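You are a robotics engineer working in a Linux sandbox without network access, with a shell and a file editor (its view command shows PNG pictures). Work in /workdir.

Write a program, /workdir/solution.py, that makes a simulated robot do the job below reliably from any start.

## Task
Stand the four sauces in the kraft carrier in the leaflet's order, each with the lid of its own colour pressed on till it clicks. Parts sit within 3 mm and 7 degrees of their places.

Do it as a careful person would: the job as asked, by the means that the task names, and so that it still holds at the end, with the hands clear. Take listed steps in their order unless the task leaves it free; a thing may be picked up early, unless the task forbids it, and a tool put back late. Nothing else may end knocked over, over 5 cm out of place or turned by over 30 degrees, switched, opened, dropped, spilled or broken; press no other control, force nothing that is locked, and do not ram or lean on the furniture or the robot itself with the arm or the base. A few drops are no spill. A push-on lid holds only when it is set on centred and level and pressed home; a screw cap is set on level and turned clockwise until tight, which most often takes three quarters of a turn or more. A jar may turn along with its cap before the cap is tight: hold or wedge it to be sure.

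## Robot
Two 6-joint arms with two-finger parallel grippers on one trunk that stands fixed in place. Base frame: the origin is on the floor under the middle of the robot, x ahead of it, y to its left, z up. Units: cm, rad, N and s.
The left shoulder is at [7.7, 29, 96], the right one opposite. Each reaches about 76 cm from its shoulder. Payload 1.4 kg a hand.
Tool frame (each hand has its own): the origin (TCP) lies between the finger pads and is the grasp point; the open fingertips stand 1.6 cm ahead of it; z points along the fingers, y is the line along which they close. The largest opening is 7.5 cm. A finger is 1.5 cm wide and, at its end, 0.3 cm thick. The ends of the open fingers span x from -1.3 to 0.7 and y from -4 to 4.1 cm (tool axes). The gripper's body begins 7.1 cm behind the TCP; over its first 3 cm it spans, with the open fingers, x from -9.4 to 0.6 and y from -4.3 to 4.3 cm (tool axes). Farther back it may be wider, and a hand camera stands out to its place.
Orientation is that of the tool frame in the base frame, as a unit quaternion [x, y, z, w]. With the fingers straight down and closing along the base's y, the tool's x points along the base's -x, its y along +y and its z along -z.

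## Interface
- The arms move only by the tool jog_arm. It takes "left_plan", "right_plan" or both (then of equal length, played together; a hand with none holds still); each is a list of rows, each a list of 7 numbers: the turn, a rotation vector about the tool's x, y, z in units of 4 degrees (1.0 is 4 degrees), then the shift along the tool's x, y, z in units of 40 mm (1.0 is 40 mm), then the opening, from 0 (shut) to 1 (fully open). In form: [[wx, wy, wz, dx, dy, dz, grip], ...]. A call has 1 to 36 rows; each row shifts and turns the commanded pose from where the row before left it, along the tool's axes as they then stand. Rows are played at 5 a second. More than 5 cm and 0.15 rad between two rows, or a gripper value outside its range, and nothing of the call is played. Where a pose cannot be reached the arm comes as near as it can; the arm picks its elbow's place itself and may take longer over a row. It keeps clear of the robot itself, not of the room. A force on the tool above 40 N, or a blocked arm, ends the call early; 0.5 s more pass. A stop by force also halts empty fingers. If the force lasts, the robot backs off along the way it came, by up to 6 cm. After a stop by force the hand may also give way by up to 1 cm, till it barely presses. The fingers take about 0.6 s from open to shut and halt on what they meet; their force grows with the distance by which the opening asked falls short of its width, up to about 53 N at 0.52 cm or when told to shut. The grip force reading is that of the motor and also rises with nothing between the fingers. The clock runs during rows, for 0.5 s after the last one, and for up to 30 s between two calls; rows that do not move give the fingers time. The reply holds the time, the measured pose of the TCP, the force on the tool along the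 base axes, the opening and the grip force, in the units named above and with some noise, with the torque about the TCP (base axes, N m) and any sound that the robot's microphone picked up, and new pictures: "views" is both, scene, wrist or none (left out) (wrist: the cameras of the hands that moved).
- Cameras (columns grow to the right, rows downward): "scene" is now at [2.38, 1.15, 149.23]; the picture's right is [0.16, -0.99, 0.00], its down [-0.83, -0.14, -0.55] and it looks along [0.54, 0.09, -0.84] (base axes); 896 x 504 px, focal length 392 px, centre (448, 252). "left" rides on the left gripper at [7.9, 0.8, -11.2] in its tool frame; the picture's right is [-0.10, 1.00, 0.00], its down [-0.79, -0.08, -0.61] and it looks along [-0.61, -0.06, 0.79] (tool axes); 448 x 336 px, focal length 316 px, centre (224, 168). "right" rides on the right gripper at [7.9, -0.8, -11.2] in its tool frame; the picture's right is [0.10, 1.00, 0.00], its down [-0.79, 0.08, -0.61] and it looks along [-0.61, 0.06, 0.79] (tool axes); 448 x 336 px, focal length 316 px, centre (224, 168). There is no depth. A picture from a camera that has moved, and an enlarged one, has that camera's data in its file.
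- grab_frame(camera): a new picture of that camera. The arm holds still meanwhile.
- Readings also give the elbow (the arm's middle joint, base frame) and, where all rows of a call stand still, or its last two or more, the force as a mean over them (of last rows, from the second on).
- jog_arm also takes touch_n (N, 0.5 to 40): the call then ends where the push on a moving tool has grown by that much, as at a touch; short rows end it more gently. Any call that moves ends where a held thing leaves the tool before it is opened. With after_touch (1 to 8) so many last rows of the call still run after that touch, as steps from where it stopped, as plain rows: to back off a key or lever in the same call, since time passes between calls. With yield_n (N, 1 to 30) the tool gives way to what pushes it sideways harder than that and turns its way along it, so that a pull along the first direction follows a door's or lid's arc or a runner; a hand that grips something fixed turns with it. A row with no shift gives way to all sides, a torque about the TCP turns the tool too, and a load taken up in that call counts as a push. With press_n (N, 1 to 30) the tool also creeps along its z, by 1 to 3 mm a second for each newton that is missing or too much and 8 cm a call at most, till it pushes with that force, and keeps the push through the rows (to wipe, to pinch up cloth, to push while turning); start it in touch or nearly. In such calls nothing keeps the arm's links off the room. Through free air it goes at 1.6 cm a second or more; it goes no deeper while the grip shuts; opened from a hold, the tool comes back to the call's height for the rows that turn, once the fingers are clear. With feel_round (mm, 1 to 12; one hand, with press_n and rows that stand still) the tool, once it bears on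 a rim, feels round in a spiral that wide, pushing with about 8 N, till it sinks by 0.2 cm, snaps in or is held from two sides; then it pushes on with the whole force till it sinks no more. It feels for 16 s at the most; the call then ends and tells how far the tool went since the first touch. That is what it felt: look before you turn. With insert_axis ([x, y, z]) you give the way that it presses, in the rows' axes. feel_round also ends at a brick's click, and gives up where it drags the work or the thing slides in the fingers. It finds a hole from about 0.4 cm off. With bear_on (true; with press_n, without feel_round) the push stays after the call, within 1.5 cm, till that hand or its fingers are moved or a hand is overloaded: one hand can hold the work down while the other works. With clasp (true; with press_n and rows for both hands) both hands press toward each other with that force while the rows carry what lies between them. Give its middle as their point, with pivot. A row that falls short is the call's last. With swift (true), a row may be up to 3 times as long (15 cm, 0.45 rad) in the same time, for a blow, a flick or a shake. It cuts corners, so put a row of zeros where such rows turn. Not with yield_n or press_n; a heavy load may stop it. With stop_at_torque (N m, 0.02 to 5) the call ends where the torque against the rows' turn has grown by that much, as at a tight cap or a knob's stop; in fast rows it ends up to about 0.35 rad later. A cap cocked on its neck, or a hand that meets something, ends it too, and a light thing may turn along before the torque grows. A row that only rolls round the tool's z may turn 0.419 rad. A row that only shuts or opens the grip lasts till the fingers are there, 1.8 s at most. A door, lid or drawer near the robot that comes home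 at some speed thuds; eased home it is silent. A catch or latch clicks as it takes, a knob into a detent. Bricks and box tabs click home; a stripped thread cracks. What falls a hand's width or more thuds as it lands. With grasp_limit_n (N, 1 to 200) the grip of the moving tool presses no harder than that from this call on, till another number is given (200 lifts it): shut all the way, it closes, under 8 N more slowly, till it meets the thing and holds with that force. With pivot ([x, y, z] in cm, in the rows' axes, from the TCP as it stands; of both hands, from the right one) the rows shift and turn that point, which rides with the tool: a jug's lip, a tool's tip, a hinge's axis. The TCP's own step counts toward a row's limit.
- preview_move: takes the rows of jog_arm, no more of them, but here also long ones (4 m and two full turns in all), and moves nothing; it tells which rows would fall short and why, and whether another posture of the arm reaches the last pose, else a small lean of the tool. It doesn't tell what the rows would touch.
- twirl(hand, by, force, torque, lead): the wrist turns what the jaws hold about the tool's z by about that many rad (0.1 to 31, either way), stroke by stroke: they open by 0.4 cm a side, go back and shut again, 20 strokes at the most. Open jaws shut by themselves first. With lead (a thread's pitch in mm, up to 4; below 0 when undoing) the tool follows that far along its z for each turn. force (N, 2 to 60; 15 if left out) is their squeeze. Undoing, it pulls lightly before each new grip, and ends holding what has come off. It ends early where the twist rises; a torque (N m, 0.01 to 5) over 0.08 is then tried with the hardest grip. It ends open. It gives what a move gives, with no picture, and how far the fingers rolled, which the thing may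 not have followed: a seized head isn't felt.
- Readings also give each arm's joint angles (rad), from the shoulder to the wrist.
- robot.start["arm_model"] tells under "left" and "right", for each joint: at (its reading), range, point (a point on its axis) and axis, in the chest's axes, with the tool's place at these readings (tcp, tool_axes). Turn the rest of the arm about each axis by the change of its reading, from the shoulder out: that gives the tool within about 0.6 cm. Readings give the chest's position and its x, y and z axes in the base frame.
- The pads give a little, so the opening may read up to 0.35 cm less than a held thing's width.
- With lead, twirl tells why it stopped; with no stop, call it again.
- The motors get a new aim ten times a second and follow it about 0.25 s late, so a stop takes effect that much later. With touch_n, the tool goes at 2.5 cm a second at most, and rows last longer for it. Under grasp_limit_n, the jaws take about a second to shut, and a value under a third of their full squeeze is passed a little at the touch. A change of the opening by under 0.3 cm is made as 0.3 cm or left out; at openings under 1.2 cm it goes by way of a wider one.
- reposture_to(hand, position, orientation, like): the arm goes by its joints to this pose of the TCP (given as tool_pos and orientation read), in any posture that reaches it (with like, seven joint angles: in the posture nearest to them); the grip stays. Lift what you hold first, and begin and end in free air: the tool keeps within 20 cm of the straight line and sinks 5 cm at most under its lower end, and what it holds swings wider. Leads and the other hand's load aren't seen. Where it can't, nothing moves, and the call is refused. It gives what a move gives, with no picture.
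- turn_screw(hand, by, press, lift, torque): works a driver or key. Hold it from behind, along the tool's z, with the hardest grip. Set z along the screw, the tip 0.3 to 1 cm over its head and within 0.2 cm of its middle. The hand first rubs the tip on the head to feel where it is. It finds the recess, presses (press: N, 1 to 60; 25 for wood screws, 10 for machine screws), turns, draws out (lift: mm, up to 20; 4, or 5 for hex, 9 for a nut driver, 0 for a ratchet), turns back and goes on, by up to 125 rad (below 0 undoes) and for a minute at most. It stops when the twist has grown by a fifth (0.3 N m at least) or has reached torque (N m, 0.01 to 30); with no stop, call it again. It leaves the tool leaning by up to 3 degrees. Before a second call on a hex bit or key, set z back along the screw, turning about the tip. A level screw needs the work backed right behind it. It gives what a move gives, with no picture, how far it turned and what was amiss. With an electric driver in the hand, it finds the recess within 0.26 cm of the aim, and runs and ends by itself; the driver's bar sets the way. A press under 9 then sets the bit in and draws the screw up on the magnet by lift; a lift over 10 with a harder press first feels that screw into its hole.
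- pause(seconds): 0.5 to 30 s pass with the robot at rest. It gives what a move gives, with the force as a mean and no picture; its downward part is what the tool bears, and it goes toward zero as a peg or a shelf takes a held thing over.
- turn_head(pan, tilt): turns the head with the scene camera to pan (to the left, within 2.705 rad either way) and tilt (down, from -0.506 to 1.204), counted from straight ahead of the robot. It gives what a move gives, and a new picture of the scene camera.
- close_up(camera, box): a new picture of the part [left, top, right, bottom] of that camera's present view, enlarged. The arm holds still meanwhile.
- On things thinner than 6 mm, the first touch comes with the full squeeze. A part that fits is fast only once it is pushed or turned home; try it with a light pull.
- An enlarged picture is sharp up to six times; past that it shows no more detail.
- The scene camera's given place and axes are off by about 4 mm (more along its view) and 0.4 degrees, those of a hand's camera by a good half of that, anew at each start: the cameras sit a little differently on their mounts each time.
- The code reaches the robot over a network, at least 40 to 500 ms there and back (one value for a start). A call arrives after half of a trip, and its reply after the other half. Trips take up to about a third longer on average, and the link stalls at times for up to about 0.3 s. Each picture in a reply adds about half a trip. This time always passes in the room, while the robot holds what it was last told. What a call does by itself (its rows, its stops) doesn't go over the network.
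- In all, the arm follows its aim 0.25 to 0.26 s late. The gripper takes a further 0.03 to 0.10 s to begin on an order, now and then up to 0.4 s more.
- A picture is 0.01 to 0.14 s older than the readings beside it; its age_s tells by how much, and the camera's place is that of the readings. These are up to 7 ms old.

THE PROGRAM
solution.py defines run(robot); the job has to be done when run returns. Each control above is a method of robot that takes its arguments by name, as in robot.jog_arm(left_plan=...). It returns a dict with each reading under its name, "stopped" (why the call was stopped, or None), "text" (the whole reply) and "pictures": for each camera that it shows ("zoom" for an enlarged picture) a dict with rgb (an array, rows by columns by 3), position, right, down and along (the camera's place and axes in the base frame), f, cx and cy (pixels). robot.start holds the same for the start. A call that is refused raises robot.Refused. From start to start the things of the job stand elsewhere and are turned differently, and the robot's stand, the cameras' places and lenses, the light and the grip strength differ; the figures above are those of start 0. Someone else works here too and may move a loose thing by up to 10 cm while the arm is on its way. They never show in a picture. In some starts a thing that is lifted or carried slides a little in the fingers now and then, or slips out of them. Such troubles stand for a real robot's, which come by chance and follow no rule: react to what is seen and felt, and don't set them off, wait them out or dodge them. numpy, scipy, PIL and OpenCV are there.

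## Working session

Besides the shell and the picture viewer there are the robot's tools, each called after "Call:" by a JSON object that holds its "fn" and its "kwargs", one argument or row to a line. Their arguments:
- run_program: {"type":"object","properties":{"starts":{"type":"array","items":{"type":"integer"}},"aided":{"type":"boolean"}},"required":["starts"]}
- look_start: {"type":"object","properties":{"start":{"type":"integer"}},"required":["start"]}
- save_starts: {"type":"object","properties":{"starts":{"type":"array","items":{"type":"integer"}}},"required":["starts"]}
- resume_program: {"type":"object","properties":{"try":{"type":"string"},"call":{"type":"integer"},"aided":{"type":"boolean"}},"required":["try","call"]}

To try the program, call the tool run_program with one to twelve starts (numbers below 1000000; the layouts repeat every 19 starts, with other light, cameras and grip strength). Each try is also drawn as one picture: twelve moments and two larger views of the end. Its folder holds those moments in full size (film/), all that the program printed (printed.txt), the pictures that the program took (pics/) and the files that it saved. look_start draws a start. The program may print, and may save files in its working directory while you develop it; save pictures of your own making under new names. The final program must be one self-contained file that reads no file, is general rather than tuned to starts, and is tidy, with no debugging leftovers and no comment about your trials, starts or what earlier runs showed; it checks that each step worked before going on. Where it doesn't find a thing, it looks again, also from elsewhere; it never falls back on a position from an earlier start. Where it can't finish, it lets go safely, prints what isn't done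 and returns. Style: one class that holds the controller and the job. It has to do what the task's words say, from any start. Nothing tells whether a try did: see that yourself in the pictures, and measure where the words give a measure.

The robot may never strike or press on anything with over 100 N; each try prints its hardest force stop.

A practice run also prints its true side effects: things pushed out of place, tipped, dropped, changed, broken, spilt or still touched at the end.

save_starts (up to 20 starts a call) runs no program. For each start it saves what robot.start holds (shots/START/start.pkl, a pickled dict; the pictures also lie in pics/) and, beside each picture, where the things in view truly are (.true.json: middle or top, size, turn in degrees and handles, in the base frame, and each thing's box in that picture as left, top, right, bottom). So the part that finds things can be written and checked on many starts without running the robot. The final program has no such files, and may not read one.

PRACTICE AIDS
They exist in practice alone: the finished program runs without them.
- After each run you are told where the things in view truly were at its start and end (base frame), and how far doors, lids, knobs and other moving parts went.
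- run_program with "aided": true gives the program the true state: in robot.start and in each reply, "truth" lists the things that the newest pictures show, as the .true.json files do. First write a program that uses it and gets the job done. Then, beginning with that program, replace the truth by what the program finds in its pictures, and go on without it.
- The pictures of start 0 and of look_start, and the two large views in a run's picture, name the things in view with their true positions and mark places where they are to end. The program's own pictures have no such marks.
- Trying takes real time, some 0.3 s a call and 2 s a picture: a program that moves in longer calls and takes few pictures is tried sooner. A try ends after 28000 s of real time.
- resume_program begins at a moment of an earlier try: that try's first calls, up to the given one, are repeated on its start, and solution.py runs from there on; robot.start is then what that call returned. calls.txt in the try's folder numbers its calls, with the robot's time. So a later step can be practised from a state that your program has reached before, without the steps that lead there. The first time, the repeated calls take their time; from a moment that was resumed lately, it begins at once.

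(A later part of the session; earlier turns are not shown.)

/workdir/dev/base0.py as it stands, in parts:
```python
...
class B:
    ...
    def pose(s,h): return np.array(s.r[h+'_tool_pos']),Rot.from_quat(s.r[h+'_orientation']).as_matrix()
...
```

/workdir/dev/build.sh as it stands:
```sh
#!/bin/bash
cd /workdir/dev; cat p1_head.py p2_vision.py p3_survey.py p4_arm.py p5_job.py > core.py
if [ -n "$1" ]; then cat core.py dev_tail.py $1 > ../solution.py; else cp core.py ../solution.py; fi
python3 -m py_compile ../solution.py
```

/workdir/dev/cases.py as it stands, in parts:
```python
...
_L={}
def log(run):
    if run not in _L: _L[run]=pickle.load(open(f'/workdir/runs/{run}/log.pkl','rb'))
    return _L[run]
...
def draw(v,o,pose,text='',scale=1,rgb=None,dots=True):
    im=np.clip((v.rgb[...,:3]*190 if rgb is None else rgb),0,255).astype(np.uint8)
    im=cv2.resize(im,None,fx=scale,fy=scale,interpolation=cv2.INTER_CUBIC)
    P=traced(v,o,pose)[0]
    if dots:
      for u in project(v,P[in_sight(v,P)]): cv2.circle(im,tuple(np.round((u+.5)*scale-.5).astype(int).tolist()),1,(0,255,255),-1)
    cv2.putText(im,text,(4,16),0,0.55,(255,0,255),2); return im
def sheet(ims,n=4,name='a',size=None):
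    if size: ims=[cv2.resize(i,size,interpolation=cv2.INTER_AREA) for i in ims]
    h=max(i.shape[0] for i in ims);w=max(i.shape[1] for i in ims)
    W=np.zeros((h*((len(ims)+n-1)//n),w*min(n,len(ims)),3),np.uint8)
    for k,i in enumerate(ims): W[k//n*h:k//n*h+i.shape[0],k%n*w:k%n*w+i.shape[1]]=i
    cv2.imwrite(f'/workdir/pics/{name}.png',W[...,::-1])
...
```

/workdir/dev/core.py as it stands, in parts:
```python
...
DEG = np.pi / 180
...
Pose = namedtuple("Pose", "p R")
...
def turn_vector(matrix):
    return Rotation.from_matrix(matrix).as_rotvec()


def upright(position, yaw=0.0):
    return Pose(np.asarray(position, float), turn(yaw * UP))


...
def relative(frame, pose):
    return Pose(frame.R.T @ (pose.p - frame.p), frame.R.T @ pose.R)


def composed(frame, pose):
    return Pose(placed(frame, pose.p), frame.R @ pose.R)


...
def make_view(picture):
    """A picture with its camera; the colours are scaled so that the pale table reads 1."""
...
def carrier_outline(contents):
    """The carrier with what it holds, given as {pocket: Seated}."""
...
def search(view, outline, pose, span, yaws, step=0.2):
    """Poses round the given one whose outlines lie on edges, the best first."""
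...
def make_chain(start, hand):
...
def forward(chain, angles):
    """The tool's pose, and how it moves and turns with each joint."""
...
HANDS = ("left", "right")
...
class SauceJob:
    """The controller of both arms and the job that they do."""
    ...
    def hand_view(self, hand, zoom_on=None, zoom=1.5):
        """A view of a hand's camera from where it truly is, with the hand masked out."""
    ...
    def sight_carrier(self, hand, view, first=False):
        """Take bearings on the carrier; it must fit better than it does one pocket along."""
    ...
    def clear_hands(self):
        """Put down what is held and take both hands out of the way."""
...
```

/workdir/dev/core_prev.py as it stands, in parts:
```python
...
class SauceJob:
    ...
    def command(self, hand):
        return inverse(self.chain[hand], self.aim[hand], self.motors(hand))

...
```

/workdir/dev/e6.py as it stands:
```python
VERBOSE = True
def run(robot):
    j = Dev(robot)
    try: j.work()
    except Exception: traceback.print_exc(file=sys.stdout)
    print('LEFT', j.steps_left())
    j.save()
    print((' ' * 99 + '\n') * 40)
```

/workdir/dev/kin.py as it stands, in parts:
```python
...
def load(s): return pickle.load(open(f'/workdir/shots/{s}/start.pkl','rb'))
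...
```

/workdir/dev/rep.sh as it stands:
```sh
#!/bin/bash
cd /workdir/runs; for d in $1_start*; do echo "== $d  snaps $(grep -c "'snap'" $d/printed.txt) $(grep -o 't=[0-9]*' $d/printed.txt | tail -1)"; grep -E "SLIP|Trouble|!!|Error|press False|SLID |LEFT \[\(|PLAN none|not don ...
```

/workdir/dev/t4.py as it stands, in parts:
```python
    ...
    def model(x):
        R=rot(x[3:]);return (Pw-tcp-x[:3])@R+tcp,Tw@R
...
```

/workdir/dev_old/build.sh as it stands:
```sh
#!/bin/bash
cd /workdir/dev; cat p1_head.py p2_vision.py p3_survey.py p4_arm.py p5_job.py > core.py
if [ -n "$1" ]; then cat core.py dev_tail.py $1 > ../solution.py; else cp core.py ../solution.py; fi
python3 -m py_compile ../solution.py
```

View /workdir/runs/018_start101/film.png

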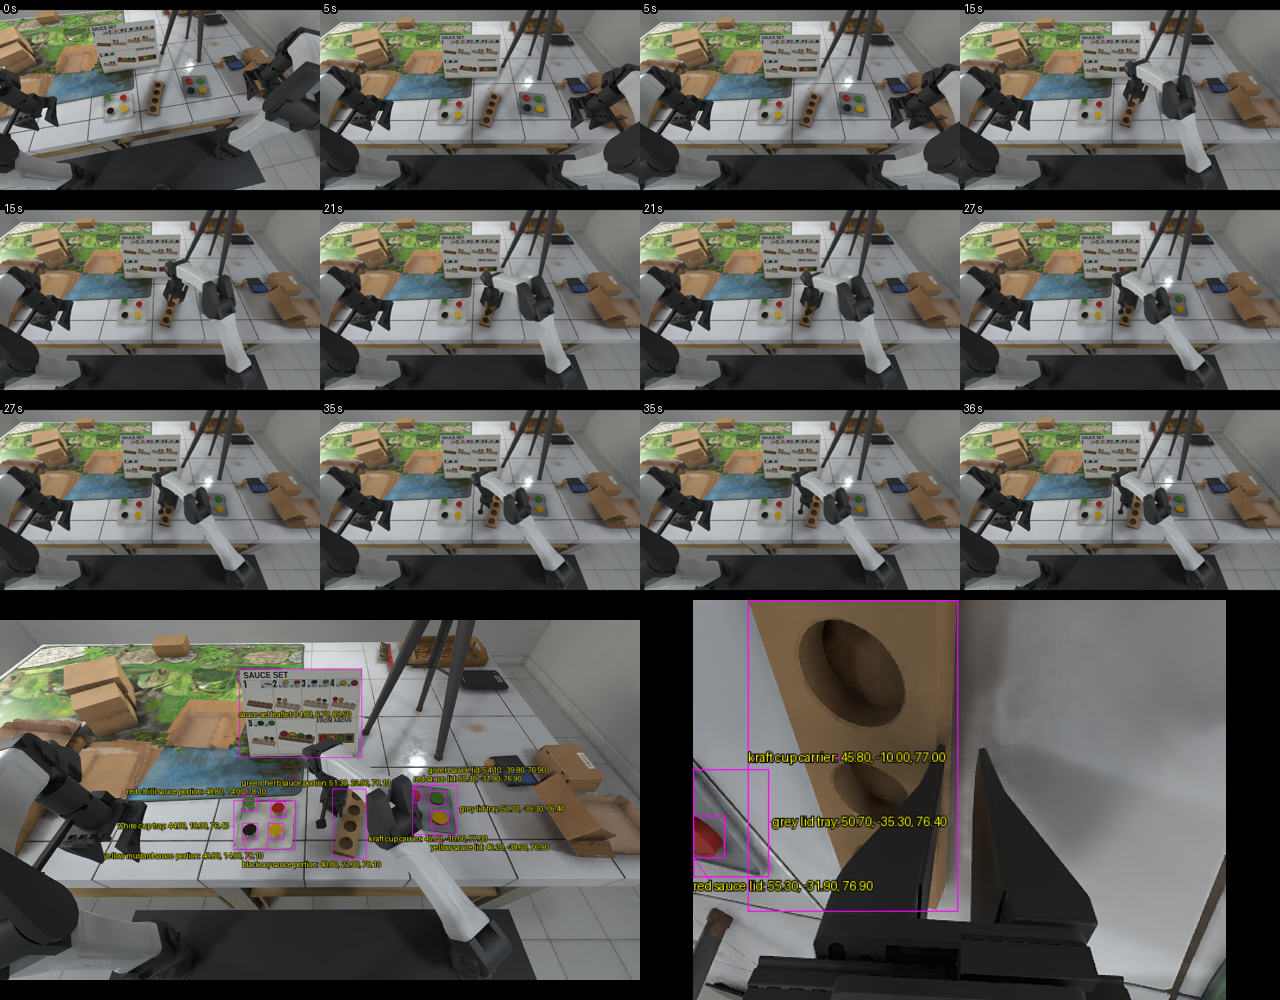

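```bash
cd /workdir/runs/018_start101/pics; python3 -c "
import cv2,numpy as np,json
ims=[cv2.imread(f'{n}_right.png') for n in ('012','014','021')]
cv2.imwrite('/workdir/pics/a.png',np.hstack(ims))
for n in ('012','014','021'): print(json.load(open(f'{n}_right.json')))
"; cd /workdir/dev; ./build.sh e6.py
```

```text
{'position': [37.36, -4.44, 94.96], 'right': [0.2293, 0.9729, -0.0297], 'down': [0.6713, -0.136, 0.7286], 'along': [0.7049, -0.187, -0.6843], 'f': 316.1, 'cx': 224.0, 'cy': 168.0, 'age_s': 0.034}
{'position': [35.75, -3.34, 89.07], 'right': [0.194, 0.981, -0.0081], 'down': [0.6356, -0.1194, 0.7627], 'along': [0.7472, -0.1532, -0.6467], 'f': 316.1, 'cx': 224.0, 'cy': 168.0, 'age_s': 0.048}
{'position': [37.1, -0.18, 88.18], 'right': [0.1885, 0.9446, -0.269], 'down': [0.6991, 0.0633, 0.7122], 'along': [0.6898, -0.3222, -0.6484], 'f': 316.1, 'cx': 224.0, 'cy': 168.0, 'age_s': 0.045}
```

View /workdir/pics/a.png

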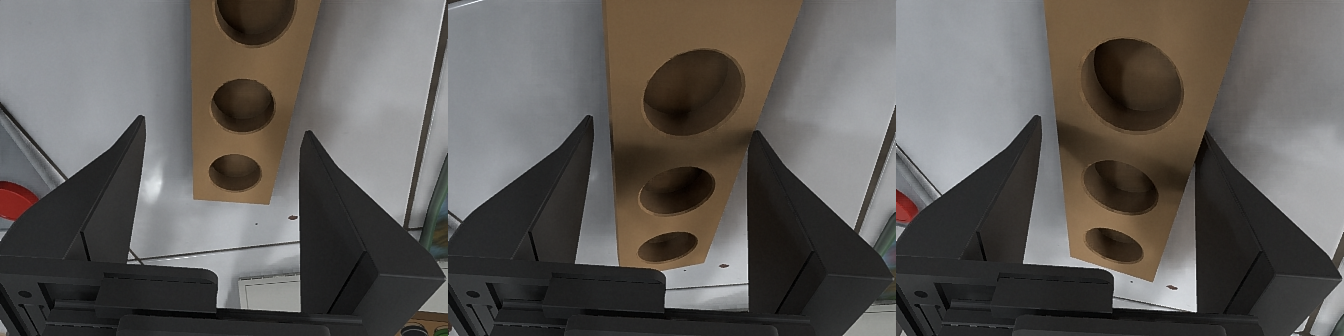

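Call:
{"fn": "run_program", "kwargs": {
  "starts": [101,108,110],
  "aided": true
}}

```text
start 101: the program ran to its end; ended at 448 s after 254 calls; force stops 0; side effects: none; picture: runs/019_start101/film.png
truly, at the start (base frame, cm): kraft cup carrier middle [46.6, -6.6, 77.0], turned 161.0 degrees; red chilli sauce portion middle [48.8, 14.0, 78.1], turned -90.0 degrees; yellow mustard sauce portion middle [40.8, 14.0, 78.1], turned -90.0 degrees; green herb sauce portion middle [51.3, 23.9, 78.1], turned 102.0 degrees; black soy sauce portion middle [40.8, 22.0, 78.1], turned -90.0 degrees; red sauce lid middle [55.3, -31.9, 76.9], turned -99.0 degrees; yellow sauce lid middle [46.2, -38.6, 76.9], turned -99.0 degrees; green sauce lid middle [54.1, -39.8, 76.9], turned -99.0 degrees; black sauce lid middle [47.4, -30.7, 76.9], turned -99.0 degrees; scalloped lunch box right front flap middle [32.2, -68.7, 89.9], turned to 82.6 degrees (shut 0.0, open 90.0); scalloped lunch box front wall middle [41.3, -65.2, 91.3], turned to 71.9 degrees (shut 0.0, open 90.0); scalloped lunch box right wall middle [31.5, -72.9, 84.5], turned to 69.4 degrees (shut 0.0, open 90.0); scalloped lunch box left front flap middle [50.6, -67.9, 90.0], turned to 82.5 degrees (shut 0.0, open 90.0); white cup tray middle [44.8, 18.0, 76.4], turned -90.0 degrees; grey lid tray middle [50.7, -35.3, 76.4], turned -99.0 degrees; scalloped lunch box left wall middle [51.8, -72.1, 84.5], turned to 69.0 degrees (shut 0.0, open 90.0)
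truly, at the end (base frame, cm): kraft cup carrier middle [39.8, -6.5, 77.0], turned -139.0 degrees; red chilli sauce portion middle [46.9, -0.5, 78.0], turned -108.0 degrees; green herb sauce portion middle [37.5, -8.6, 78.0], turned 13.0 degrees; black soy sauce portion middle [32.7, -12.6, 78.0], turned -176.0 degrees; red sauce lid middle [46.9, -0.5, 79.4], turned -59.0 degrees; yellow sauce lid middle [42.1, -4.5, 79.4], turned -50.0 degrees; green sauce lid middle [37.5, -8.6, 79.4], turned -43.0 degrees; black sauce lid middle [32.7, -12.6, 79.4], turned -66.0 degrees; scalloped lunch box right front flap middle [32.2, -68.7, 89.9], turned to 82.6 degrees (shut 0.0, open 90.0); scalloped lunch box front wall middle [41.3, -65.2, 91.3], turned to 71.9 degrees (shut 0.0, open 90.0); scalloped lunch box right wall middle [31.5, -72.9, 84.5], turned to 69.4 degrees (shut 0.0, open 90.0); grey lid tray middle [51.4, -33.5, 76.4], turned -99.0 degrees; scalloped lunch box middle [41.5, -70.3, 82.0], turned -178.0 degrees; white cup tray middle [44.8, 18.0, 76.4], turned -90.0 degrees; scalloped lunch box left wall middle [51.8, -72.1, 84.5], turned to 69.0 degrees (shut 0.0, open 90.0)
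truly, parts that move: scalloped lunch box right front flap turns from 0 (shut) to 90 (open) degrees: 82.6 at the start, 82.6 to 82.6 on the way, 82.6 at the end; scalloped lunch box front wall turns from 0 (shut) to 90 (open) degrees: 71.9 at the start, 71.9 to 71.9 on the way, 71.9 at the end; scalloped lunch box right wall turns from 0 (shut) to 90 (open) degrees: 69.4 at the start, 69.4 to 69.4 on the way, 69.4 at the end; scalloped lunch box left front flap turns from 0 (shut) to 90 (open) degrees: 82.5 at the start, 82.5 to 82.5 on the way, 82.5 at the end; scalloped lunch box left wall turns from 0 (shut) to 90 (open) degrees: 69 at the start, 69 to 69 on the way, 69 at the end; box blank right back flap turns from 0 (shut) to 90 (open) degrees: 0 at the start, 0 to 0 on the way, 0 at the end

start 108: the program ran to its end; ended at 413 s after 264 calls; force stops 0; side effects: none; picture: runs/019_start108/film.png
truly, at the start (base frame, cm): kraft cup carrier middle [55.7, -0.8, 77.0], turned 148.0 degrees; red chilli sauce portion middle [54.5, 18.1, 78.1], turned 25.0 degrees; yellow mustard sauce portion middle [43.9, 17.5, 78.1], turned -80.0 degrees; green herb sauce portion middle [50.5, 26.7, 78.1], turned -80.0 degrees; black soy sauce portion middle [42.6, 25.3, 78.1], turned -80.0 degrees; red sauce lid middle [58.5, -27.5, 76.9], turned -81.0 degrees; yellow sauce lid middle [51.8, -36.6, 76.9], turned -81.0 degrees; green sauce lid middle [59.7, -35.4, 76.9], turned -81.0 degrees; black sauce lid middle [50.6, -28.7, 76.9], turned -81.0 degrees; scalloped lunch box right front flap middle [37.2, -63.7, 89.9], turned to 82.6 degrees (shut 0.0, open 90.0); scalloped lunch box front wall middle [46.3, -60.2, 91.3], turned to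 71.9 degrees (shut 0.0, open 90.0); scalloped lunch box right wall middle [36.5, -67.9, 84.5], turned to 69.4 degrees (shut 0.0, open 90.0); scalloped lunch box left front flap middle [55.6, -63.0, 90.0], turned to 82.5 degrees (shut 0.0, open 90.0); white cup tray middle [47.2, 22.1, 76.4], turned -80.0 degrees; scalloped lunch box left wall middle [56.8, -67.1, 84.5], turned to 69.0 degrees (shut 0.0, open 90.0); grey lid tray middle [55.1, -32.0, 76.4], turned -81.0 degrees
truly, at the end (base frame, cm): kraft cup carrier middle [39.5, 2.8, 77.0], turned 148.0 degrees; green herb sauce portion middle [42.1, 1.1, 78.0], turned -111.0 degrees; black soy sauce portion middle [47.3, -2.2, 78.0], turned -109.0 degrees; red sauce lid middle [31.7, 7.8, 79.4], turned -73.0 degrees; yellow sauce lid middle [36.9, 4.4, 79.4], turned -70.0 degrees; green sauce lid middle [42.1, 1.1, 79.4], turned -65.0 degrees; black sauce lid middle [47.3, -2.2, 79.4], turned -78.0 degrees; scalloped lunch box right front flap middle [37.2, -63.7, 89.9], turned to 82.6 degrees (shut 0.0, open 90.0); scalloped lunch box front wall middle [46.3, -60.2, 91.3], turned to 71.9 degrees (shut 0.0, open 90.0); scalloped lunch box right wall middle [36.5, -67.9, 84.5], turned to 69.4 degrees (shut 0.0, open 90.0); scalloped lunch box middle [46.5, -65.3, 82.0], turned -178.0 degrees; scalloped lunch box left front flap middle [55.6, -63.0, 90.0], turned to 82.5 degrees (shut 0.0, open 90.0); white cup tray middle [47.2, 22.1, 76.4], turned -80.0 degrees; grey lid tray middle [55.3, -31.9, 76.4], turned -82.0 degrees; scalloped lunch box left wall middle [56.8, -67.1, 84.5], turned to 69.0 degrees (shut 0.0, open 90.0)
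truly, parts that move: scalloped lunch box right front flap turns from 0 (shut) to 90 (open) degrees: 82.6 at the start, 82.6 to 82.6 on the way, 82.6 at the end; scalloped lunch box front wall turns from 0 (shut) to 90 (open) degrees: 71.9 at the start, 71.9 to 71.9 on the way, 71.9 at the end; scalloped lunch box right wall turns from 0 (shut) to 90 (open) degrees: 69.4 at the start, 69.4 to 69.4 on the way, 69.4 at the end; scalloped lunch box left front flap turns from 0 (shut) to 90 (open) degrees: 82.5 at the start, 82.5 to 82.5 on the way, 82.5 at the end; scalloped lunch box left wall turns from 0 (shut) to 90 (open) degrees: 69 at the start, 69 to 69 on the way, 69 at the end; box blank right back flap turns from 0 (shut) to 90 (open) degrees: 0 at the start, 0 to 0 on the way, 0 at the end

start 110: the program ran to its end; ended at 463 s after 273 calls; force stops 0; side effects: none; picture: runs/019_start110/film.png
truly, at the start (base frame, cm): kraft cup carrier middle [40.9, -7.0, 77.0], turned -172.0 degrees; red chilli sauce portion middle [39.2, 12.3, 78.1], turned -87.0 degrees; yellow mustard sauce portion middle [31.2, 11.8, 78.1], turned -87.0 degrees; green herb sauce portion middle [41.5, 21.9, 78.1], turned -170.0 degrees; black soy sauce portion middle [30.7, 19.8, 78.1], turned -87.0 degrees; red sauce lid middle [44.5, -31.1, 76.9], turned -70.0 degrees; yellow sauce lid middle [39.7, -41.3, 76.9], turned -70.0 degrees; green sauce lid middle [47.2, -38.6, 76.9], turned -70.0 degrees; black sauce lid middle [37.0, -33.8, 76.9], turned -70.0 degrees; grey lid tray middle [42.1, -36.2, 76.4], turned -70.0 degrees; white cup tray middle [35.0, 16.0, 76.4], turned -87.0 degrees
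truly, at the end (base frame, cm): kraft cup carrier middle [37.9, -2.1, 77.0], turned -173.0 degrees; red chilli sauce portion middle [47.1, -1.0, 78.0], turned -93.0 degrees; yellow mustard sauce portion middle [41.1, -1.6, 78.0], turned -73.0 degrees; green herb sauce portion middle [34.9, -2.5, 78.0], turned -178.0 degrees; black soy sauce portion middle [28.8, -3.3, 78.0], turned -87.0 degrees; red sauce lid middle [47.1, -1.0, 79.4], turned -35.0 degrees; yellow sauce lid middle [41.1, -1.6, 79.4], turned -11.0 degrees; green sauce lid middle [34.9, -2.5, 79.4], turned -17.0 degrees; black sauce lid middle [28.8, -3.3, 79.4], turned -30.0 degrees; scalloped lunch box front wall middle [31.3, -65.2, 91.3], turned to 71.9 degrees (shut 0.0, open 90.0); scalloped lunch box right front flap middle [22.2, -68.7, 89.9], turned to 82.6 degrees (shut 0.0, open 90.0); grey lid tray middle [42.3, -36.2, 76.4], turned -70.0 degrees; white cup tray middle [35.0, 16.0, 76.4], turned -87.0 degrees; rubber stamp middle [55.5, -59.5, 79.9], turned -82.0 degrees
truly, parts that move: scalloped lunch box right wall turns from 0 (shut) to 90 (open) degrees: 69.4 at the start, 69.4 to 69.4 on the way, 69.4 at the end; scalloped lunch box front wall turns from 0 (shut) to 90 (open) degrees: 71.9 at the start, 71.9 to 71.9 on the way, 71.9 at the end; box blank right back flap turns from 0 (shut) to 90 (open) degrees: 0 at the start, 0 to 0 on the way, 0 at the end; box blank right skirt turns from 0 (shut) to 90 (open) degrees: 148.2 at the start, 148.2 to 148.2 on the way, 148.2 at the end; order box back wall turns from 0 (shut) to 90 (open) degrees: 90.7 at the start, 90.7 to 90.7 on the way, 90.7 at the end; sixth folded box blank right back flap turns from 0 (shut) to 90 (open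) degrees: -0.3 at the start, -0.3 to -0.3 on the way, -0.3 at the end; fourth folded box blank left back flap turns from 0 (shut) to 90 (open) degrees: 0.5 at the start, 0.5 to 0.5 on the way, 0.5 at the end; sixth folded box blank right skirt turns from 0 (shut) to 90 (open) degrees: 0.2 at the start, 0.2 to 0.2 on the way, 0.2 at the end
```

```bash
cd /workdir/dev; ./rep.sh 019; head -22 ../runs/019_start101/printed.txt | cut -c1-220
```

```text
== 019_start101  snaps 4 t=447
== 019_start108  snaps 4 t=413
== 019_start110  snaps 4 t=462
Trouble: the green cup is not where it was
   drive 1 dq [  3 -10   0   6   4  -4] dp [-0.15 -0.06  0.23]
   drive 2 dq [ 2 -7 -6 -4 -4  0] dp [ 0.24 -0.01  0.26]
 [0] find_carrier c5 share 0.67 seen 1.00 dp [-0.53  0.07  1.  ] dw [-0.04 -0.1  -0.87]
SURVEY c9 t=5 [47.6  -7.03 78.  ] -19  ['bc', 'bl', 'gc', 'gl', 'rc', 'rl', 'yc', 'yl']
   TRUE carrier [46.6, -6.6, 77.0] 161.0 0 
SLIDE 0.2s 64.3573965025741 ('right', array([-0.38,  0.  ,  0.76]), np.float64(6.6), array([41.6 , -5.53, 78.  ]), 41, np.float64(52.43790808812222))
   drive 10 dq [ 1 -3 21 -1 -1  3] dp [-0.48 -0.16 -0.37]
 [19] ~sight_carrier c11 share 0.09 seen 0.65 dp [-0.15 -0.08 -0.27] dw [0.08 0.99 0.03]
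 [20] sight_carrier c11 share 0.82 seen 0.61 dp [-0.91  1.26 -0.1 ] dw [ 0.1  -2.34  2.17]
 [21] ~sight_carrier c11 share 0.77 seen 0.39 dp [-0.03  0.02  0.02] dw [-0.77  0.15 -0.08]
 [22] ~sight_carrier c11 share 0.51 seen 0.83 dp [ 0.  0. -0.] dw [-0.09 -0.14 -0.05]
   drive 12 dq [  2  11  16 -13   4   4] dp [-0.33 -0.14 -0.84]
 [23] ~sight_carrier c13 share 0.83 seen 0.71 dp [0.13 0.17 0.17] dw [ 0.27 -0.15 -0.  ]
   drive 14 dq [0 0 2 3 1 0] dp [-0.11 -0.06 -0.05]
   drive 15 dq [0 0 0 5 0 0] dp [-0.11 -0.04 -0.01]
   drive 16 dq [ 0  0  0  4 -1  0] dp [-0.1  -0.03 -0.02]
   drive 17 dq [ 0  1  0 -3  3  0] dp [ 0.06 -0.   -0.02]
   nudge 4 [-0.46 -0.3   0.99] -> [ 0.06 -0.    0.94]
   drive 18 dq [ 3  5 -1  4  2 -5] dp [-0.18  0.   -0.21]
 [24] ~sight_carrier c19 share 0.80 seen 0.65 dp [ 0.02 -0.01 -0.02] dw [-0.05 -0.18 -0.2 ]
   grip right 0 10 -> 6.52 12.1
   drive 21 dq [ 1  0 -5  0 -2 10] dp [0.07 0.19 0.09]
```

```bash
cd /workdir/dev; cat > replay.py <<'EOF'
# replay hand pictures of a clean run (no log) through sight_carrier
from cases import *
import json, core
def pic(run,name):
    j=json.load(open(f'/workdir/runs/{run}/pics/{name}.json')); j['rgb']=cv2.imread(f'/workdir/runs/{run}/pics/{name}.png')[...,::-1].copy(); return j
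def mount(hand):
    s=1 if hand=='left' else -1
    R=Rotation.from_matrix(np.c_[[-0.10*s,1,0],[-0.79,-0.08*s,-0.61],[-0.61,-0.06*s,0.79]]).as_matrix()
    return Pose(np.array([7.9,0.8*s,-11.2]),R)
def inv(P): return relative(P,upright([0,0,0]))
class Fake(SauceJob):
    def __init__(s,hand): s.hand=hand; s.corr=upright([0,0,0]); s.contents={}; s.mount={hand:mount(hand)}; s.troubles=0
    def load(s,p,width):
        s.p=p; v=make_view(p); s.read=composed(Pose(v.origin,v.axes),inv(s.mount[s.hand])); s.w=width
    def tool(s,h): return composed(s.read,s.corr)
    def width(s,h): return s.w
    def call(s,c,**a): return {'pictures':{s.hand:s.p}}
    def take_bearings(s,h,seen,known):
        tool=s.tool(h); s.corr=composed(s.corr,relative(tool,composed(known,relative(seen,tool))))
        print('  bearings dp',seen.p-known.p,'dw',turn_vector(seen.R@known.R.T)/DEG,'total',s.corr.p,turn_vector(s.corr.R)/DEG)
_r=core.refine
def refine(view,outline,pose,expected,doubt,*a):
    f=_r(view,outline,pose,expected,doubt,*a); print('     fit %.2f %.2f'%(f.share,f.seen),f.pose.p-expected.p,turn_vector(f.pose.R@expected.R.T)/DEG); return f
if __name__=='__main__':
    core.refine=refine
    j=Fake('right'); j.carrier=upright([47.6,-7.03,78],-19*DEG); ims=[]
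    for n,first in (('012',True),('014',False),('021',False)):
        j.load(pic('018_start101',n+'_right'),7.49); print(n,'tool',j.read.p,j.read.R[:,2])
        try: j.sight_carrier('right',j.hand_view('right'),first)
        except RuntimeError as e: print(e)
        ims.append(draw(j.hand_view('right'),carrier_outline({}),j.carrier,n))
    sheet(ims,3)
EOF
python3 replay.py
```

```text
012 tool [46.66 -6.91 85.17] [ 0.15 -0.06 -0.99]
     fit 0.09 0.66 [-0.24  0.01 -0.31] [0.06 0.95 0.51]
     fit 0.10 0.66 [-0.73  1.04  1.44] [-1.23  6.68 -3.78]
     fit 0.79 0.62 [-0.98  1.32 -0.19] [-0.08 -2.4   2.37]
     fit 0.78 0.62 [-0.98  1.32 -0.18] [-0.08 -2.4   2.37]
     fit 0.79 0.62 [-0.98  1.32 -0.19] [-0.08 -2.4   2.37]
     fit 0.78 0.62 [-0.98  1.32 -0.18] [-0.09 -2.39  2.37]
     fit 0.79 0.62 [-0.98  1.32 -0.19] [-0.08 -2.4   2.37]
     fit 0.78 0.62 [-0.98  1.32 -0.18] [-0.09 -2.4   2.37]
     fit 0.72 0.39 [-0.02  0.    0.02] [-0.17  0.02 -0.02]
     fit 0.48 0.84 [ 0. -0.  0.] [-0.01 -0.06 -0.01]
  bearings dp [-0.98  1.32 -0.19] dw [-0.08 -2.4   2.37] total [-1.61 -0.87  0.1 ] [1.07 2.33 2.2 ]
014 tool [45.65 -5.36 79.77] [ 0.2  -0.05 -0.98]
     fit 0.23 0.72 [ 0.15  0.35 -0.15] [-0.04 -0.38  0.04]
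     fit 0.26 0.72 [ 0.58  0.07 -0.93] [-2.58 -2.91  0.6 ]
     fit 0.84 0.68 [0.35 0.72 0.99] [-13.99   4.77  -0.06]
     fit 0.85 0.68 [0.34 0.72 0.99] [-13.99   4.78  -0.06]
     fit 0.85 0.68 [0.35 0.72 0.99] [-13.95   4.76  -0.06]
     fit 0.83 0.68 [0.35 0.72 0.99] [-13.97   4.77  -0.05]
     fit 0.87 0.68 [0.34 0.73 0.99] [-14.05   4.79  -0.06]
     fit 0.83 0.68 [0.35 0.72 0.99] [-13.97   4.77  -0.06]
     fit 0.78 0.48 [-0.01  0.    0.01] [-0.04  0.07  0.01]
     fit 0.75 0.69 [0. 0. 0.] [-0.04  0.01  0.01]
  bearings dp [0.34 0.73 0.99] dw [-14.05   4.79  -0.06] total [-1.24 -1.92  1.23] [-13.53   2.09   4.92]
021 tool [46.17 -4.62 78.88] [ 0.12 -0.29 -0.95]
     fit 0.45 0.70 [ 0.12  0.16 -0.7 ] [-0.06 -0.13  1.42]
     fit 0.80 0.67 [-0.09 -0.06 -0.55] [14.28 -5.03  1.45]
     fit 0.78 0.67 [-0.09 -0.06 -0.55] [14.39 -5.05  1.44]
     fit 0.79 0.67 [-0.09 -0.06 -0.55] [14.39 -5.06  1.44]
     fit 0.77 0.67 [-0.09 -0.06 -0.55] [14.41 -5.06  1.45]
     fit 0.79 0.67 [-0.08 -0.05 -0.56] [14.14 -5.02  1.45]
     fit 0.80 0.67 [-0.08 -0.06 -0.56] [14.23 -5.04  1.45]
     fit 0.80 0.66 [-0.08 -0.05 -0.56] [13.92 -4.97  1.47]
     fit 0.78 0.48 [ 0.01  0.01 -0.02] [-0.43  0.09 -0.02]
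     fit 0.64 0.64 [-0.   -0.    0.01] [ 0.04 -0.1   0.  ]
  bearings dp [-0.09 -0.06 -0.55] dw [14.28 -5.03  1.45] total [-1.45 -1.71  0.63] [1.61 2.58 3.48]
```

View /workdir/pics/a.png

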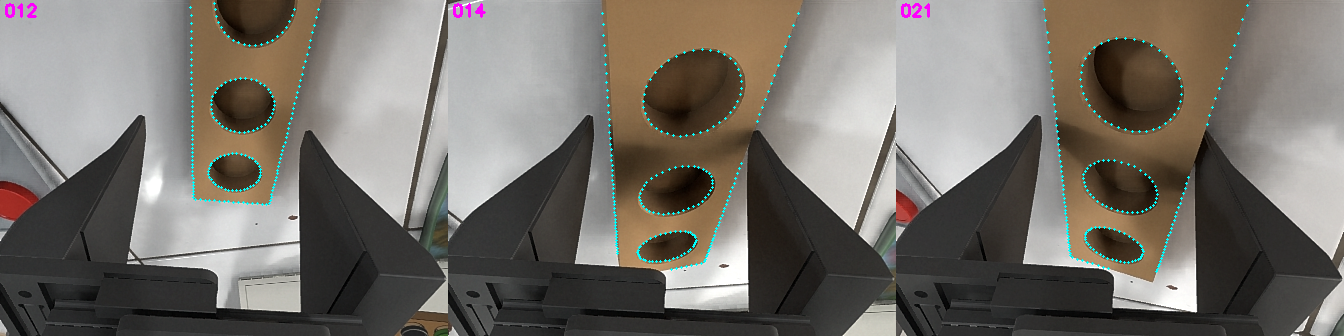

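```bash
cd /workdir/runs/018_start108; grep -n turn_head calls.txt | tr '\n' ' '; echo; sed -n 128,175p calls.txt | awk '{printf "%s:%s:%s ",$1,$2,$4}'; echo; ls pics | grep png | tr '\n' ' '; grep -E "PLAN|SLIDE" ../019_start108/printed.txt | cut -c1-160
```

```text
3:3 4.8 s turn_head 23:23 40.1 s turn_head 48:48 78.3 s turn_head 77:77 124.1 s turn_head 104:104 166.8 s turn_head 130:130 207.6 s turn_head 169:169 273.2 s turn_head 189:189 303.3 s turn_head 232:232 374.3 s turn_head 265:265 433.6 s turn_head 299:299 489.4 s turn_head 
128:201.2:jog_arm 129:206.4:jog_arm 130:207.6:turn_head 131:208.0:close_up 132:208.5:close_up 133:208.8:close_up 134:213.9:jog_arm 135:214.0:grab_frame 136:216.2:jog_arm 137:216.3:close_up 138:218.1:jog_arm 139:220.0:jog_arm 140:220.1:close_up 141:222.0:jog_arm 142:222.2:close_up 143:223.9:jog_arm 144:226.2:jog_arm 145:226.3:close_up 146:228.7:jog_arm 147:228.8:close_up 148:231.3:jog_arm 149:236.0:jog_arm 150:236.1:grab_frame 151:239.1:jog_arm 152:239.2:close_up 153:241.2:jog_arm 154:242.8:jog_arm 155:244.5:jog_arm 156:246.3:jog_arm 157:246.4:close_up 158:248.0:jog_arm 159:249.3:jog_arm 160:250.3:jog_arm 161:252.3:jog_arm 162:253.2:reposture_to 163:254.9:jog_arm 164:259.6:jog_arm 165:262.9:jog_arm 166:264.5:jog_arm 167:267.6:jog_arm 168:271.9:jog_arm 169:273.2:turn_head 170:273.8:close_up 171:274.3:close_up 172:279.4:jog_arm 173:279.6:grab_frame 174:281.8:jog_arm 175:281.9:close_up 
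000_left.png 000_right.png 000_scene.png 003_scene.png 004_zoom.png 005_zoom.png 006_zoom.png 007_zoom.png 008_zoom.png 009_zoom.png 012_left.png 014_left.png 019_left.png 027_scene.png 028_zoom.png 029_zoom.png 030_zoom.png 031_zoom.png 032_zoom.png 035_left.png 037_zoom.png 039_zoom.png 042_zoom.png 046_left.png 048_zoom.png 052_zoom.png 057_scene.png 058_zoom.png 059_zoom.png 060_zoom.png 061_zoom.png 064_left.png 066_zoom.png 072_zoom.png 075_zoom.png 079_left.png 081_zoom.png 087_zoom.png 093_scene.png 094_zoom.png 095_zoom.png 096_zoom.png 097_zoom.png 099_left.png 102_zoom.png 107_zoom.png 109_zoom.png 113_left.png 115_zoom.png 120_zoom.png 125_scene.png 126_zoom.png 127_zoom.png 128_zoom.png 129_zoom.png 131_left.png 133_zoom.png 136_zoom.png 138_zoom.png 141_left.png 144_zoom.png 149_zoom.png 154_scene.png 155_zoom.png 156_zoom.png 157_zoom.png 159_right.png 161_zoom.png 165_zoom.png 167_zoom.png 170_zoom.png 172_zoom.png 176_right.png 178_zoom.png 183_zoom.png 197_scene.png 198_zoom.png 199_zoom.png 201_right.png 203_zoom.png 206_zoom.png 208_zoom.png 211_zoom.png 213_zoom.png 215_zoom.png 218_scene.png 219_zoom.png 220_zoom.png 221_zoom.png 223_right.png 225_zoom.png 227_zoom.png 229_zoom.png 234_zoom.png 236_zoom.png 238_zoom.png 240_zoom.png 243_right.png 246_zoom.png 253_zoom.png 264_scene.png 265_zoom.png 266_zoom.png 267_zoom.png 269_right.png 271_zoom.png 275_zoom.png 277_zoom.png 281_right.png 283_zoom.png 289_zoom.png 299_scene.png 300_zoom.png 301_zoom.png 302_zoom.png 303_zoom.png 304_zoom.png 305_zoom.png 306_zoom.png 307_zoom.png 308_zoom.png 309_zoom.png 311_right.png 313_zoom.png 315_zoom.png 317_zoom.png 321_right.png 323_zoom.png 335_scene.png 336_zoom.png 337_zoom.png 339_right.png 341_zoom.png 344_zoom.png 346_zoom.png 349_right.png 351_zoom.png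 SLIDE 0.3s 67.72658360331262 ('left', array([-10.38,   0.  ,   0.76]), np.float64(6.6), array([39.18,  2.21, 78.  ]), -32, np.float64(52.484904862346376))
PLAN cup left lean 15 [0, 0] [54.45 18.02 79.82] [31.78  7.49 79.7 ]
PLAN cup left lean 10 [0, 0] [43.98 17.38 79.7 ] [36.93  4.28 79.7 ]
PLAN cup left lean 10 [0, 0] [50.38 26.61 79.82] [42.25  1.06 79.7 ]
PLAN cup left lean 20 [0, 0] [42.48 25.2  79.91] [47.52 -2.2  79.7 ]
PLAN lid right lean 20 [0, -45] [ 58.65 -27.47  76.52] [31.62  7.67 78.9 ]
PLAN lid right lean 10 [0, -45] [ 52.09 -36.62  76.43] [37.05  4.39 78.9 ]
PLAN lid right lean 20 [0, -30] [ 60.03 -35.35  76.41] [42.24  1.19 78.9 ]
PLAN lid right lean 15 [0, -30] [ 50.78 -28.62  76.59] [47.57 -2.3  78.9 ]
```

View /workdir/runs/018_start108/film.png

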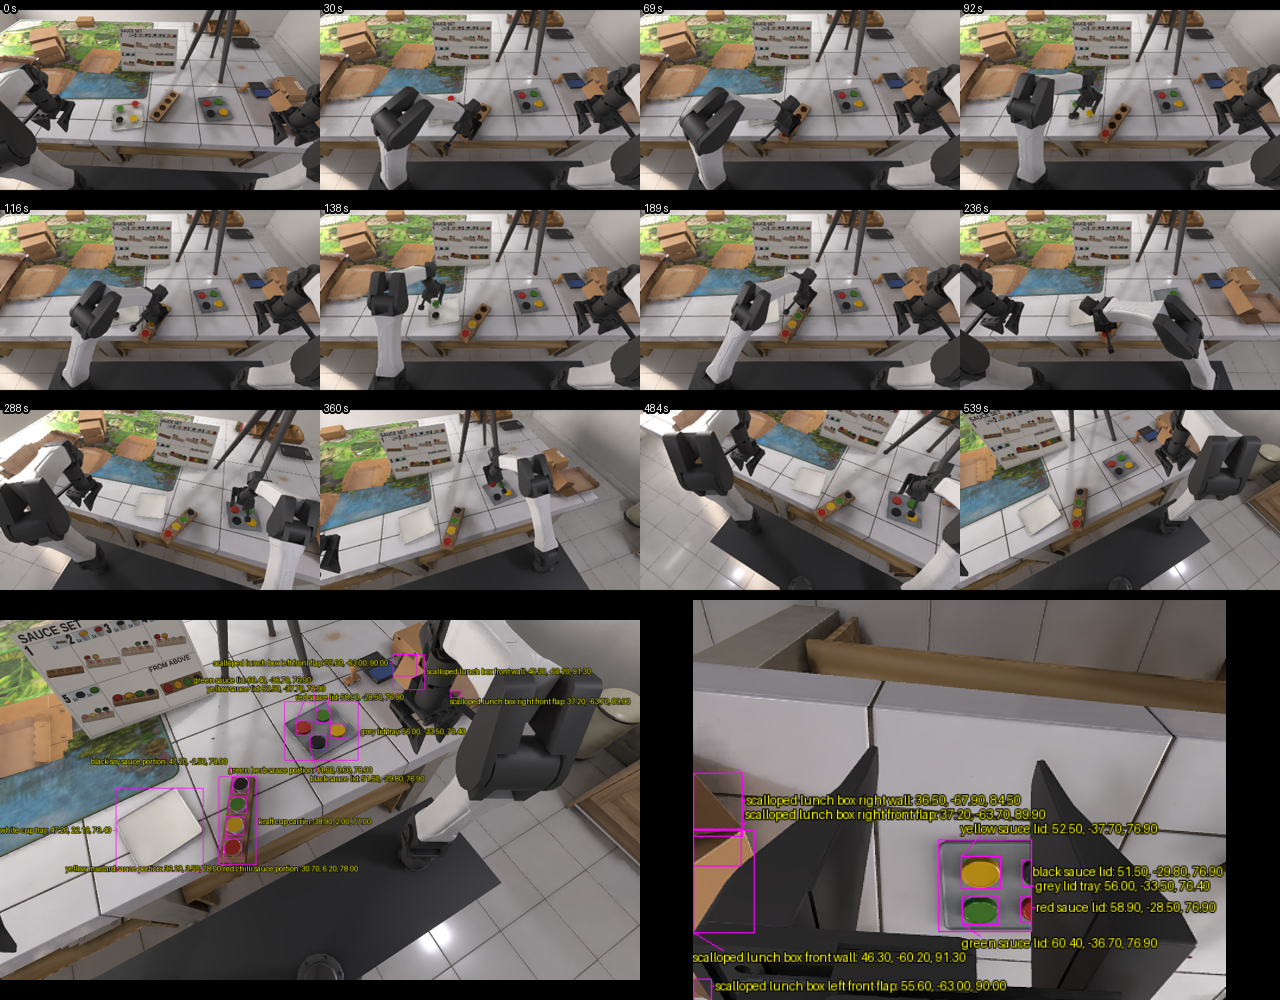

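```bash
cd /workdir/dev; python3 - <<'EOF'
from cases import *
import pickle,glob
s=pickle.load(open(glob.glob('/workdir/shots/*/start.pkl')[0],'rb'))
for h in HANDS: print(h,s['arm_model'][h]['range']); c=make_chain(s,h); print(c.low,c.high)
L=log('019_start108')['log']
k0=[k for k,(c,a,r) in enumerate(L) if r.get('heard')][0]
for k in range(k0-9,k0+2):
    c,a,r=L[k]
    if c=='jog_arm': print(k+1,r['right_joint angles'],r['right_tool_pos'],r['right_ft_force'],r['right_elbow'])
# extremes over all logged runs
Q={h:[] for h in HANDS}
for d in glob.glob('/workdir/runs/01[4579]_*'):
    for c,a,r in log(d.split('/')[-1])['log']:
        if c=='jog_arm':
            for h in HANDS: Q[h].append(r[h+'_joint angles'])
    _=__import__('cases')._L.clear()
for h in HANDS: print(h,np.min(Q[h],0),np.max(Q[h],0))
EOF
cat > /workdir/solution.py <<'EOF'
import numpy as np
def run(robot):
    print(robot.start['text'][-900:])
EOF
```

```text
left [[-2.58309, 3.01942], [-1.53589, 2.05949], [0.0, 0.0], [0.03491, 3.05433], [-1.53589, 1.53589], [0.03491, 3.10669], [-2.05949, 2.05949]]
[-2.48 -1.44  0.75 -1.42  0.23 -1.86] [2.92 1.96 2.65 1.42 2.91 1.86]
right [[-2.58309, 3.01942], [-1.53589, 2.05949], [0.0, 0.0], [0.03491, 3.05433], [-1.53589, 1.53589], [0.03491, 3.10669], [-2.05949, 2.05949]]
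[-2.48 -1.44  0.75 -1.42  0.23 -1.86] [2.92 1.96 2.65 1.42 2.91 1.86]
149 [1.014, 0.695, 0.0, 1.524, 0.639, 1.806, 0.789] [30.97, 8.57, 82.08] [-0.2, -0.3, 2.0] [15.97, -14.01, 116.3]
150 [1.016, 0.695, 0.0, 1.529, 0.639, 1.808, 0.789] [30.84, 8.37, 81.93] [0.9, -0.5, 1.4] [16.0, -13.91, 116.31]
151 [1.014, 0.695, 0.0, 1.531, 0.639, 1.808, 0.791] [30.85, 8.38, 81.9] [-0.6, -1.2, 2.8] [16.0, -13.91, 116.31]
152 [1.016, 0.696, 0.0, 1.531, 0.634, 1.808, 0.791] [30.9, 8.44, 81.9] [-0.1, -2.5, 1.0] [16.0, -13.91, 116.31]
153 [1.004, 0.71, 0.0, 1.534, 0.621, 1.792, 0.78] [31.07, 8.2, 81.21] [-1.5, -0.2, 2.3] [16.31, -13.81, 116.01]
155 [1.004, 0.71, 0.0, 1.536, 0.62, 1.791, 0.78] [31.08, 8.2, 81.11] [-2.1, -0.7, 7.6] [16.31, -13.81, 116.01]
156 [1.004, 0.712, 0.0, 1.536, 0.618, 1.791, 0.778] [31.05, 8.23, 81.05] [-0.2, 0.6, 9.6] [16.31, -13.81, 116.01]
157 [1.004, 0.714, 0.0, 1.538, 0.616, 1.789, 0.778] [31.03, 8.23, 80.96] [-1.3, 1.3, 13.1] [16.41, -13.7, 116.0]
158 [1.004, 0.716, 0.0, 1.541, 0.613, 1.785, 0.778] [30.96, 8.21, 80.82] [-2.4, -1.2, 16.0] [16.39, -13.68, 115.88]
159 [1.002, 0.712, 0.0, 1.538, 0.611, 1.791, 0.778] [31.17, 8.28, 81.07] [1.3, 2.7, 7.0] [16.39, -13.8, 115.99]
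left [-0.54 -0.07  0.    0.59  0.14  1.31 -1.04] [1.12 1.14 0.   2.48 1.38 1.81 1.29]
right [-0.81 -0.08  0.    0.69 -0.03  1.38 -0.79] [1.02 1.13 0.   2.19 1.48 1.84 1.55]
```

Call:
{"fn": "resume_program", "kwargs": {
  "try": "018_start108",
  "call": 160
}}

```text
start 108: the program ran to its end; ended at 250 s after 0 calls; force stops 0; side effects: sauce lid red is still touched; picture: runs/020_start108/film.png
truly, at the start (base frame, cm): kraft cup carrier middle [55.7, -0.8, 77.0], turned 148.0 degrees; red chilli sauce portion middle [54.5, 18.1, 78.1], turned 25.0 degrees; yellow mustard sauce portion middle [43.9, 17.5, 78.1], turned -80.0 degrees; green herb sauce portion middle [50.5, 26.7, 78.1], turned -80.0 degrees; black soy sauce portion middle [42.6, 25.3, 78.1], turned -80.0 degrees; red sauce lid middle [58.5, -27.5, 76.9], turned -81.0 degrees; yellow sauce lid middle [51.8, -36.6, 76.9], turned -81.0 degrees; green sauce lid middle [59.7, -35.4, 76.9], turned -81.0 degrees; black sauce lid middle [50.6, -28.7, 76.9], turned -81.0 degrees; scalloped lunch box right front flap middle [37.2, -63.7, 89.9], turned to 82.6 degrees (shut 0.0, open 90.0); scalloped lunch box front wall middle [46.3, -60.2, 91.3], turned to 71.9 degrees (shut 0.0, open 90.0); scalloped lunch box right wall middle [36.5, -67.9, 84.5], turned to 69.4 degrees (shut 0.0, open 90.0); scalloped lunch box left front flap middle [55.6, -63.0, 90.0], turned to 82.5 degrees (shut 0.0, open 90.0); white cup tray middle [47.2, 22.1, 76.4], turned -80.0 degrees; scalloped lunch box left wall middle [56.8, -67.1, 84.5], turned to 69.0 degrees (shut 0.0, open 90.0); grey lid tray middle [55.1, -32.0, 76.4], turned -81.0 degrees
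truly, at the end (base frame, cm): kraft cup carrier middle [39.4, 2.7, 77.0], turned 148.0 degrees; red chilli sauce portion middle [31.5, 7.6, 78.0], turned 1.0 degrees; yellow mustard sauce portion middle [36.9, 4.4, 78.0], turned -97.0 degrees; green herb sauce portion middle [42.0, 1.1, 78.0], turned -111.0 degrees; black soy sauce portion middle [47.4, -2.3, 78.0], turned -107.0 degrees; red sauce lid middle [31.5, 7.6, 79.5], turned -72.0 degrees; yellow sauce lid middle [51.8, -36.6, 76.9], turned -81.0 degrees; green sauce lid middle [59.7, -35.4, 76.9], turned -81.0 degrees; white cup tray middle [47.2, 22.1, 76.4], turned -80.0 degrees
truly, parts that move: scalloped lunch box right front flap turns from 0 (shut) to 90 (open) degrees: 82.6 at the start, 82.6 to 82.6 on the way, 82.6 at the end; scalloped lunch box front wall turns from 0 (shut) to 90 (open) degrees: 71.9 at the start, 71.9 to 71.9 on the way, 71.9 at the end; scalloped lunch box right wall turns from 0 (shut) to 90 (open) degrees: 69.4 at the start, 69.4 to 69.4 on the way, 69.4 at the end; scalloped lunch box left front flap turns from 0 (shut) to 90 (open) degrees: 82.5 at the start, 82.5 to 82.5 on the way, 82.5 at the end; scalloped lunch box left wall turns from 0 (shut) to 90 (open) degrees: 69 at the start, 69 to 69 on the way, 69 at the end; box blank right back flap turns from 0 (shut) to 90 (open) degrees: 0 at the start, 0 to 0 on the way, 0 at the end
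_orientation: [-0.001, 1.0, 0.0, -0.003]
left_ft_force: [-3.2, -1.1, -2.5]
left_moment: [-0.02, -0.12, 0.03]
left_grip_width: 5.62
left_gripper_force: 0.1
left_joint angles: [-0.543, -0.038, 0.0, 1.819, 1.367, 1.574, -0.541]
left_elbow: [6.79, 30.49, 122.39]
right_tool_pos: [30.43, 8.2, 81.02]
right_orientation: [-0.094, 0.979, 0.039, 0.174]
right_ft_force: [-1.7, -2.9, 10.1]
right_moment: [-0.12, 0.02, 0.07]
right_grip_width: 4.9
right_gripper_force: 25.0
right_joint angles: [1.018, 0.696, 0.0, 1.567, 0.6, 1.799, 0.794]
right_elbow: [15.9, -13.89, 116.29]
right hand out of reach, approached as far as the arm can: row 2 (row 2: the arm would meet the robot's body; short by 0.6 cm and 0.017 rad)
right joints allow a turn about the tool's z of: [0.0, -2.967]
chest position: [0.01, 0.0, 96.0]
chest axes: [[1.0, 0.0, 0.0001], [0.0, 1.0, 0.0], [-0.0001, 0.0, 1.0]]
head pan, tilt: [0.0, 0.948]
```

```bash
cd /workdir/dev; cat > e8.py <<'EOF'
import re
def run(robot):
    j = SauceJob(robot); j.clear_hands(); shown = False
    for hand in HANDS:
        for pitch in (0.2, 0.35, 0.5, 0.65, 0.8, 0.95, 1.1):
            out = []
            for elbow in (0.9, 1.3, 1.7, 2.1):
                q0 = j.command[hand]
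                q1 = np.array([0.6, pitch, elbow, np.clip(np.pi - 0.25 - pitch - elbow, -1.3, 1.3), 1.57, 0.5])
                qs = [q0 + (q1 - q0) * t for t in np.linspace(0, 1, 7)] + [q1 + [0.025 * k, 0, 0, 0, 0, 0] for k in range(1, 31)]
                P = [forward(j.model[hand], q)[0] for q in qs]
                rows = [[*(turn_vector(a.R.T @ b.R) / (4 * DEG)), *((b.p - a.p) @ a.R / 4), 1.0] for a, b in zip(P, P[1:])]
                try: r = robot.preview_move(**{hand + '_plan': np.array(rows).tolist()})
                except robot.Refused as e: out.append('ref'); continue
                m = re.search(r'rows? (\d+)', r['text'])
                if not shown and m: print(r['text'][:700]); shown = True
                k = int(m.group(1)) if m and 'body' in r['text'] else None
                out.append(f'{qs[k][0]:.3f} (r{np.linalg.norm(P[k].p[:2] - j.model[hand].points[0][:2]):.0f} z{P[k].p[2]:.0f})' if k else 'free')
            print(hand, pitch, out)
EOF
./build.sh e8.py
```

```text
(no output)
```

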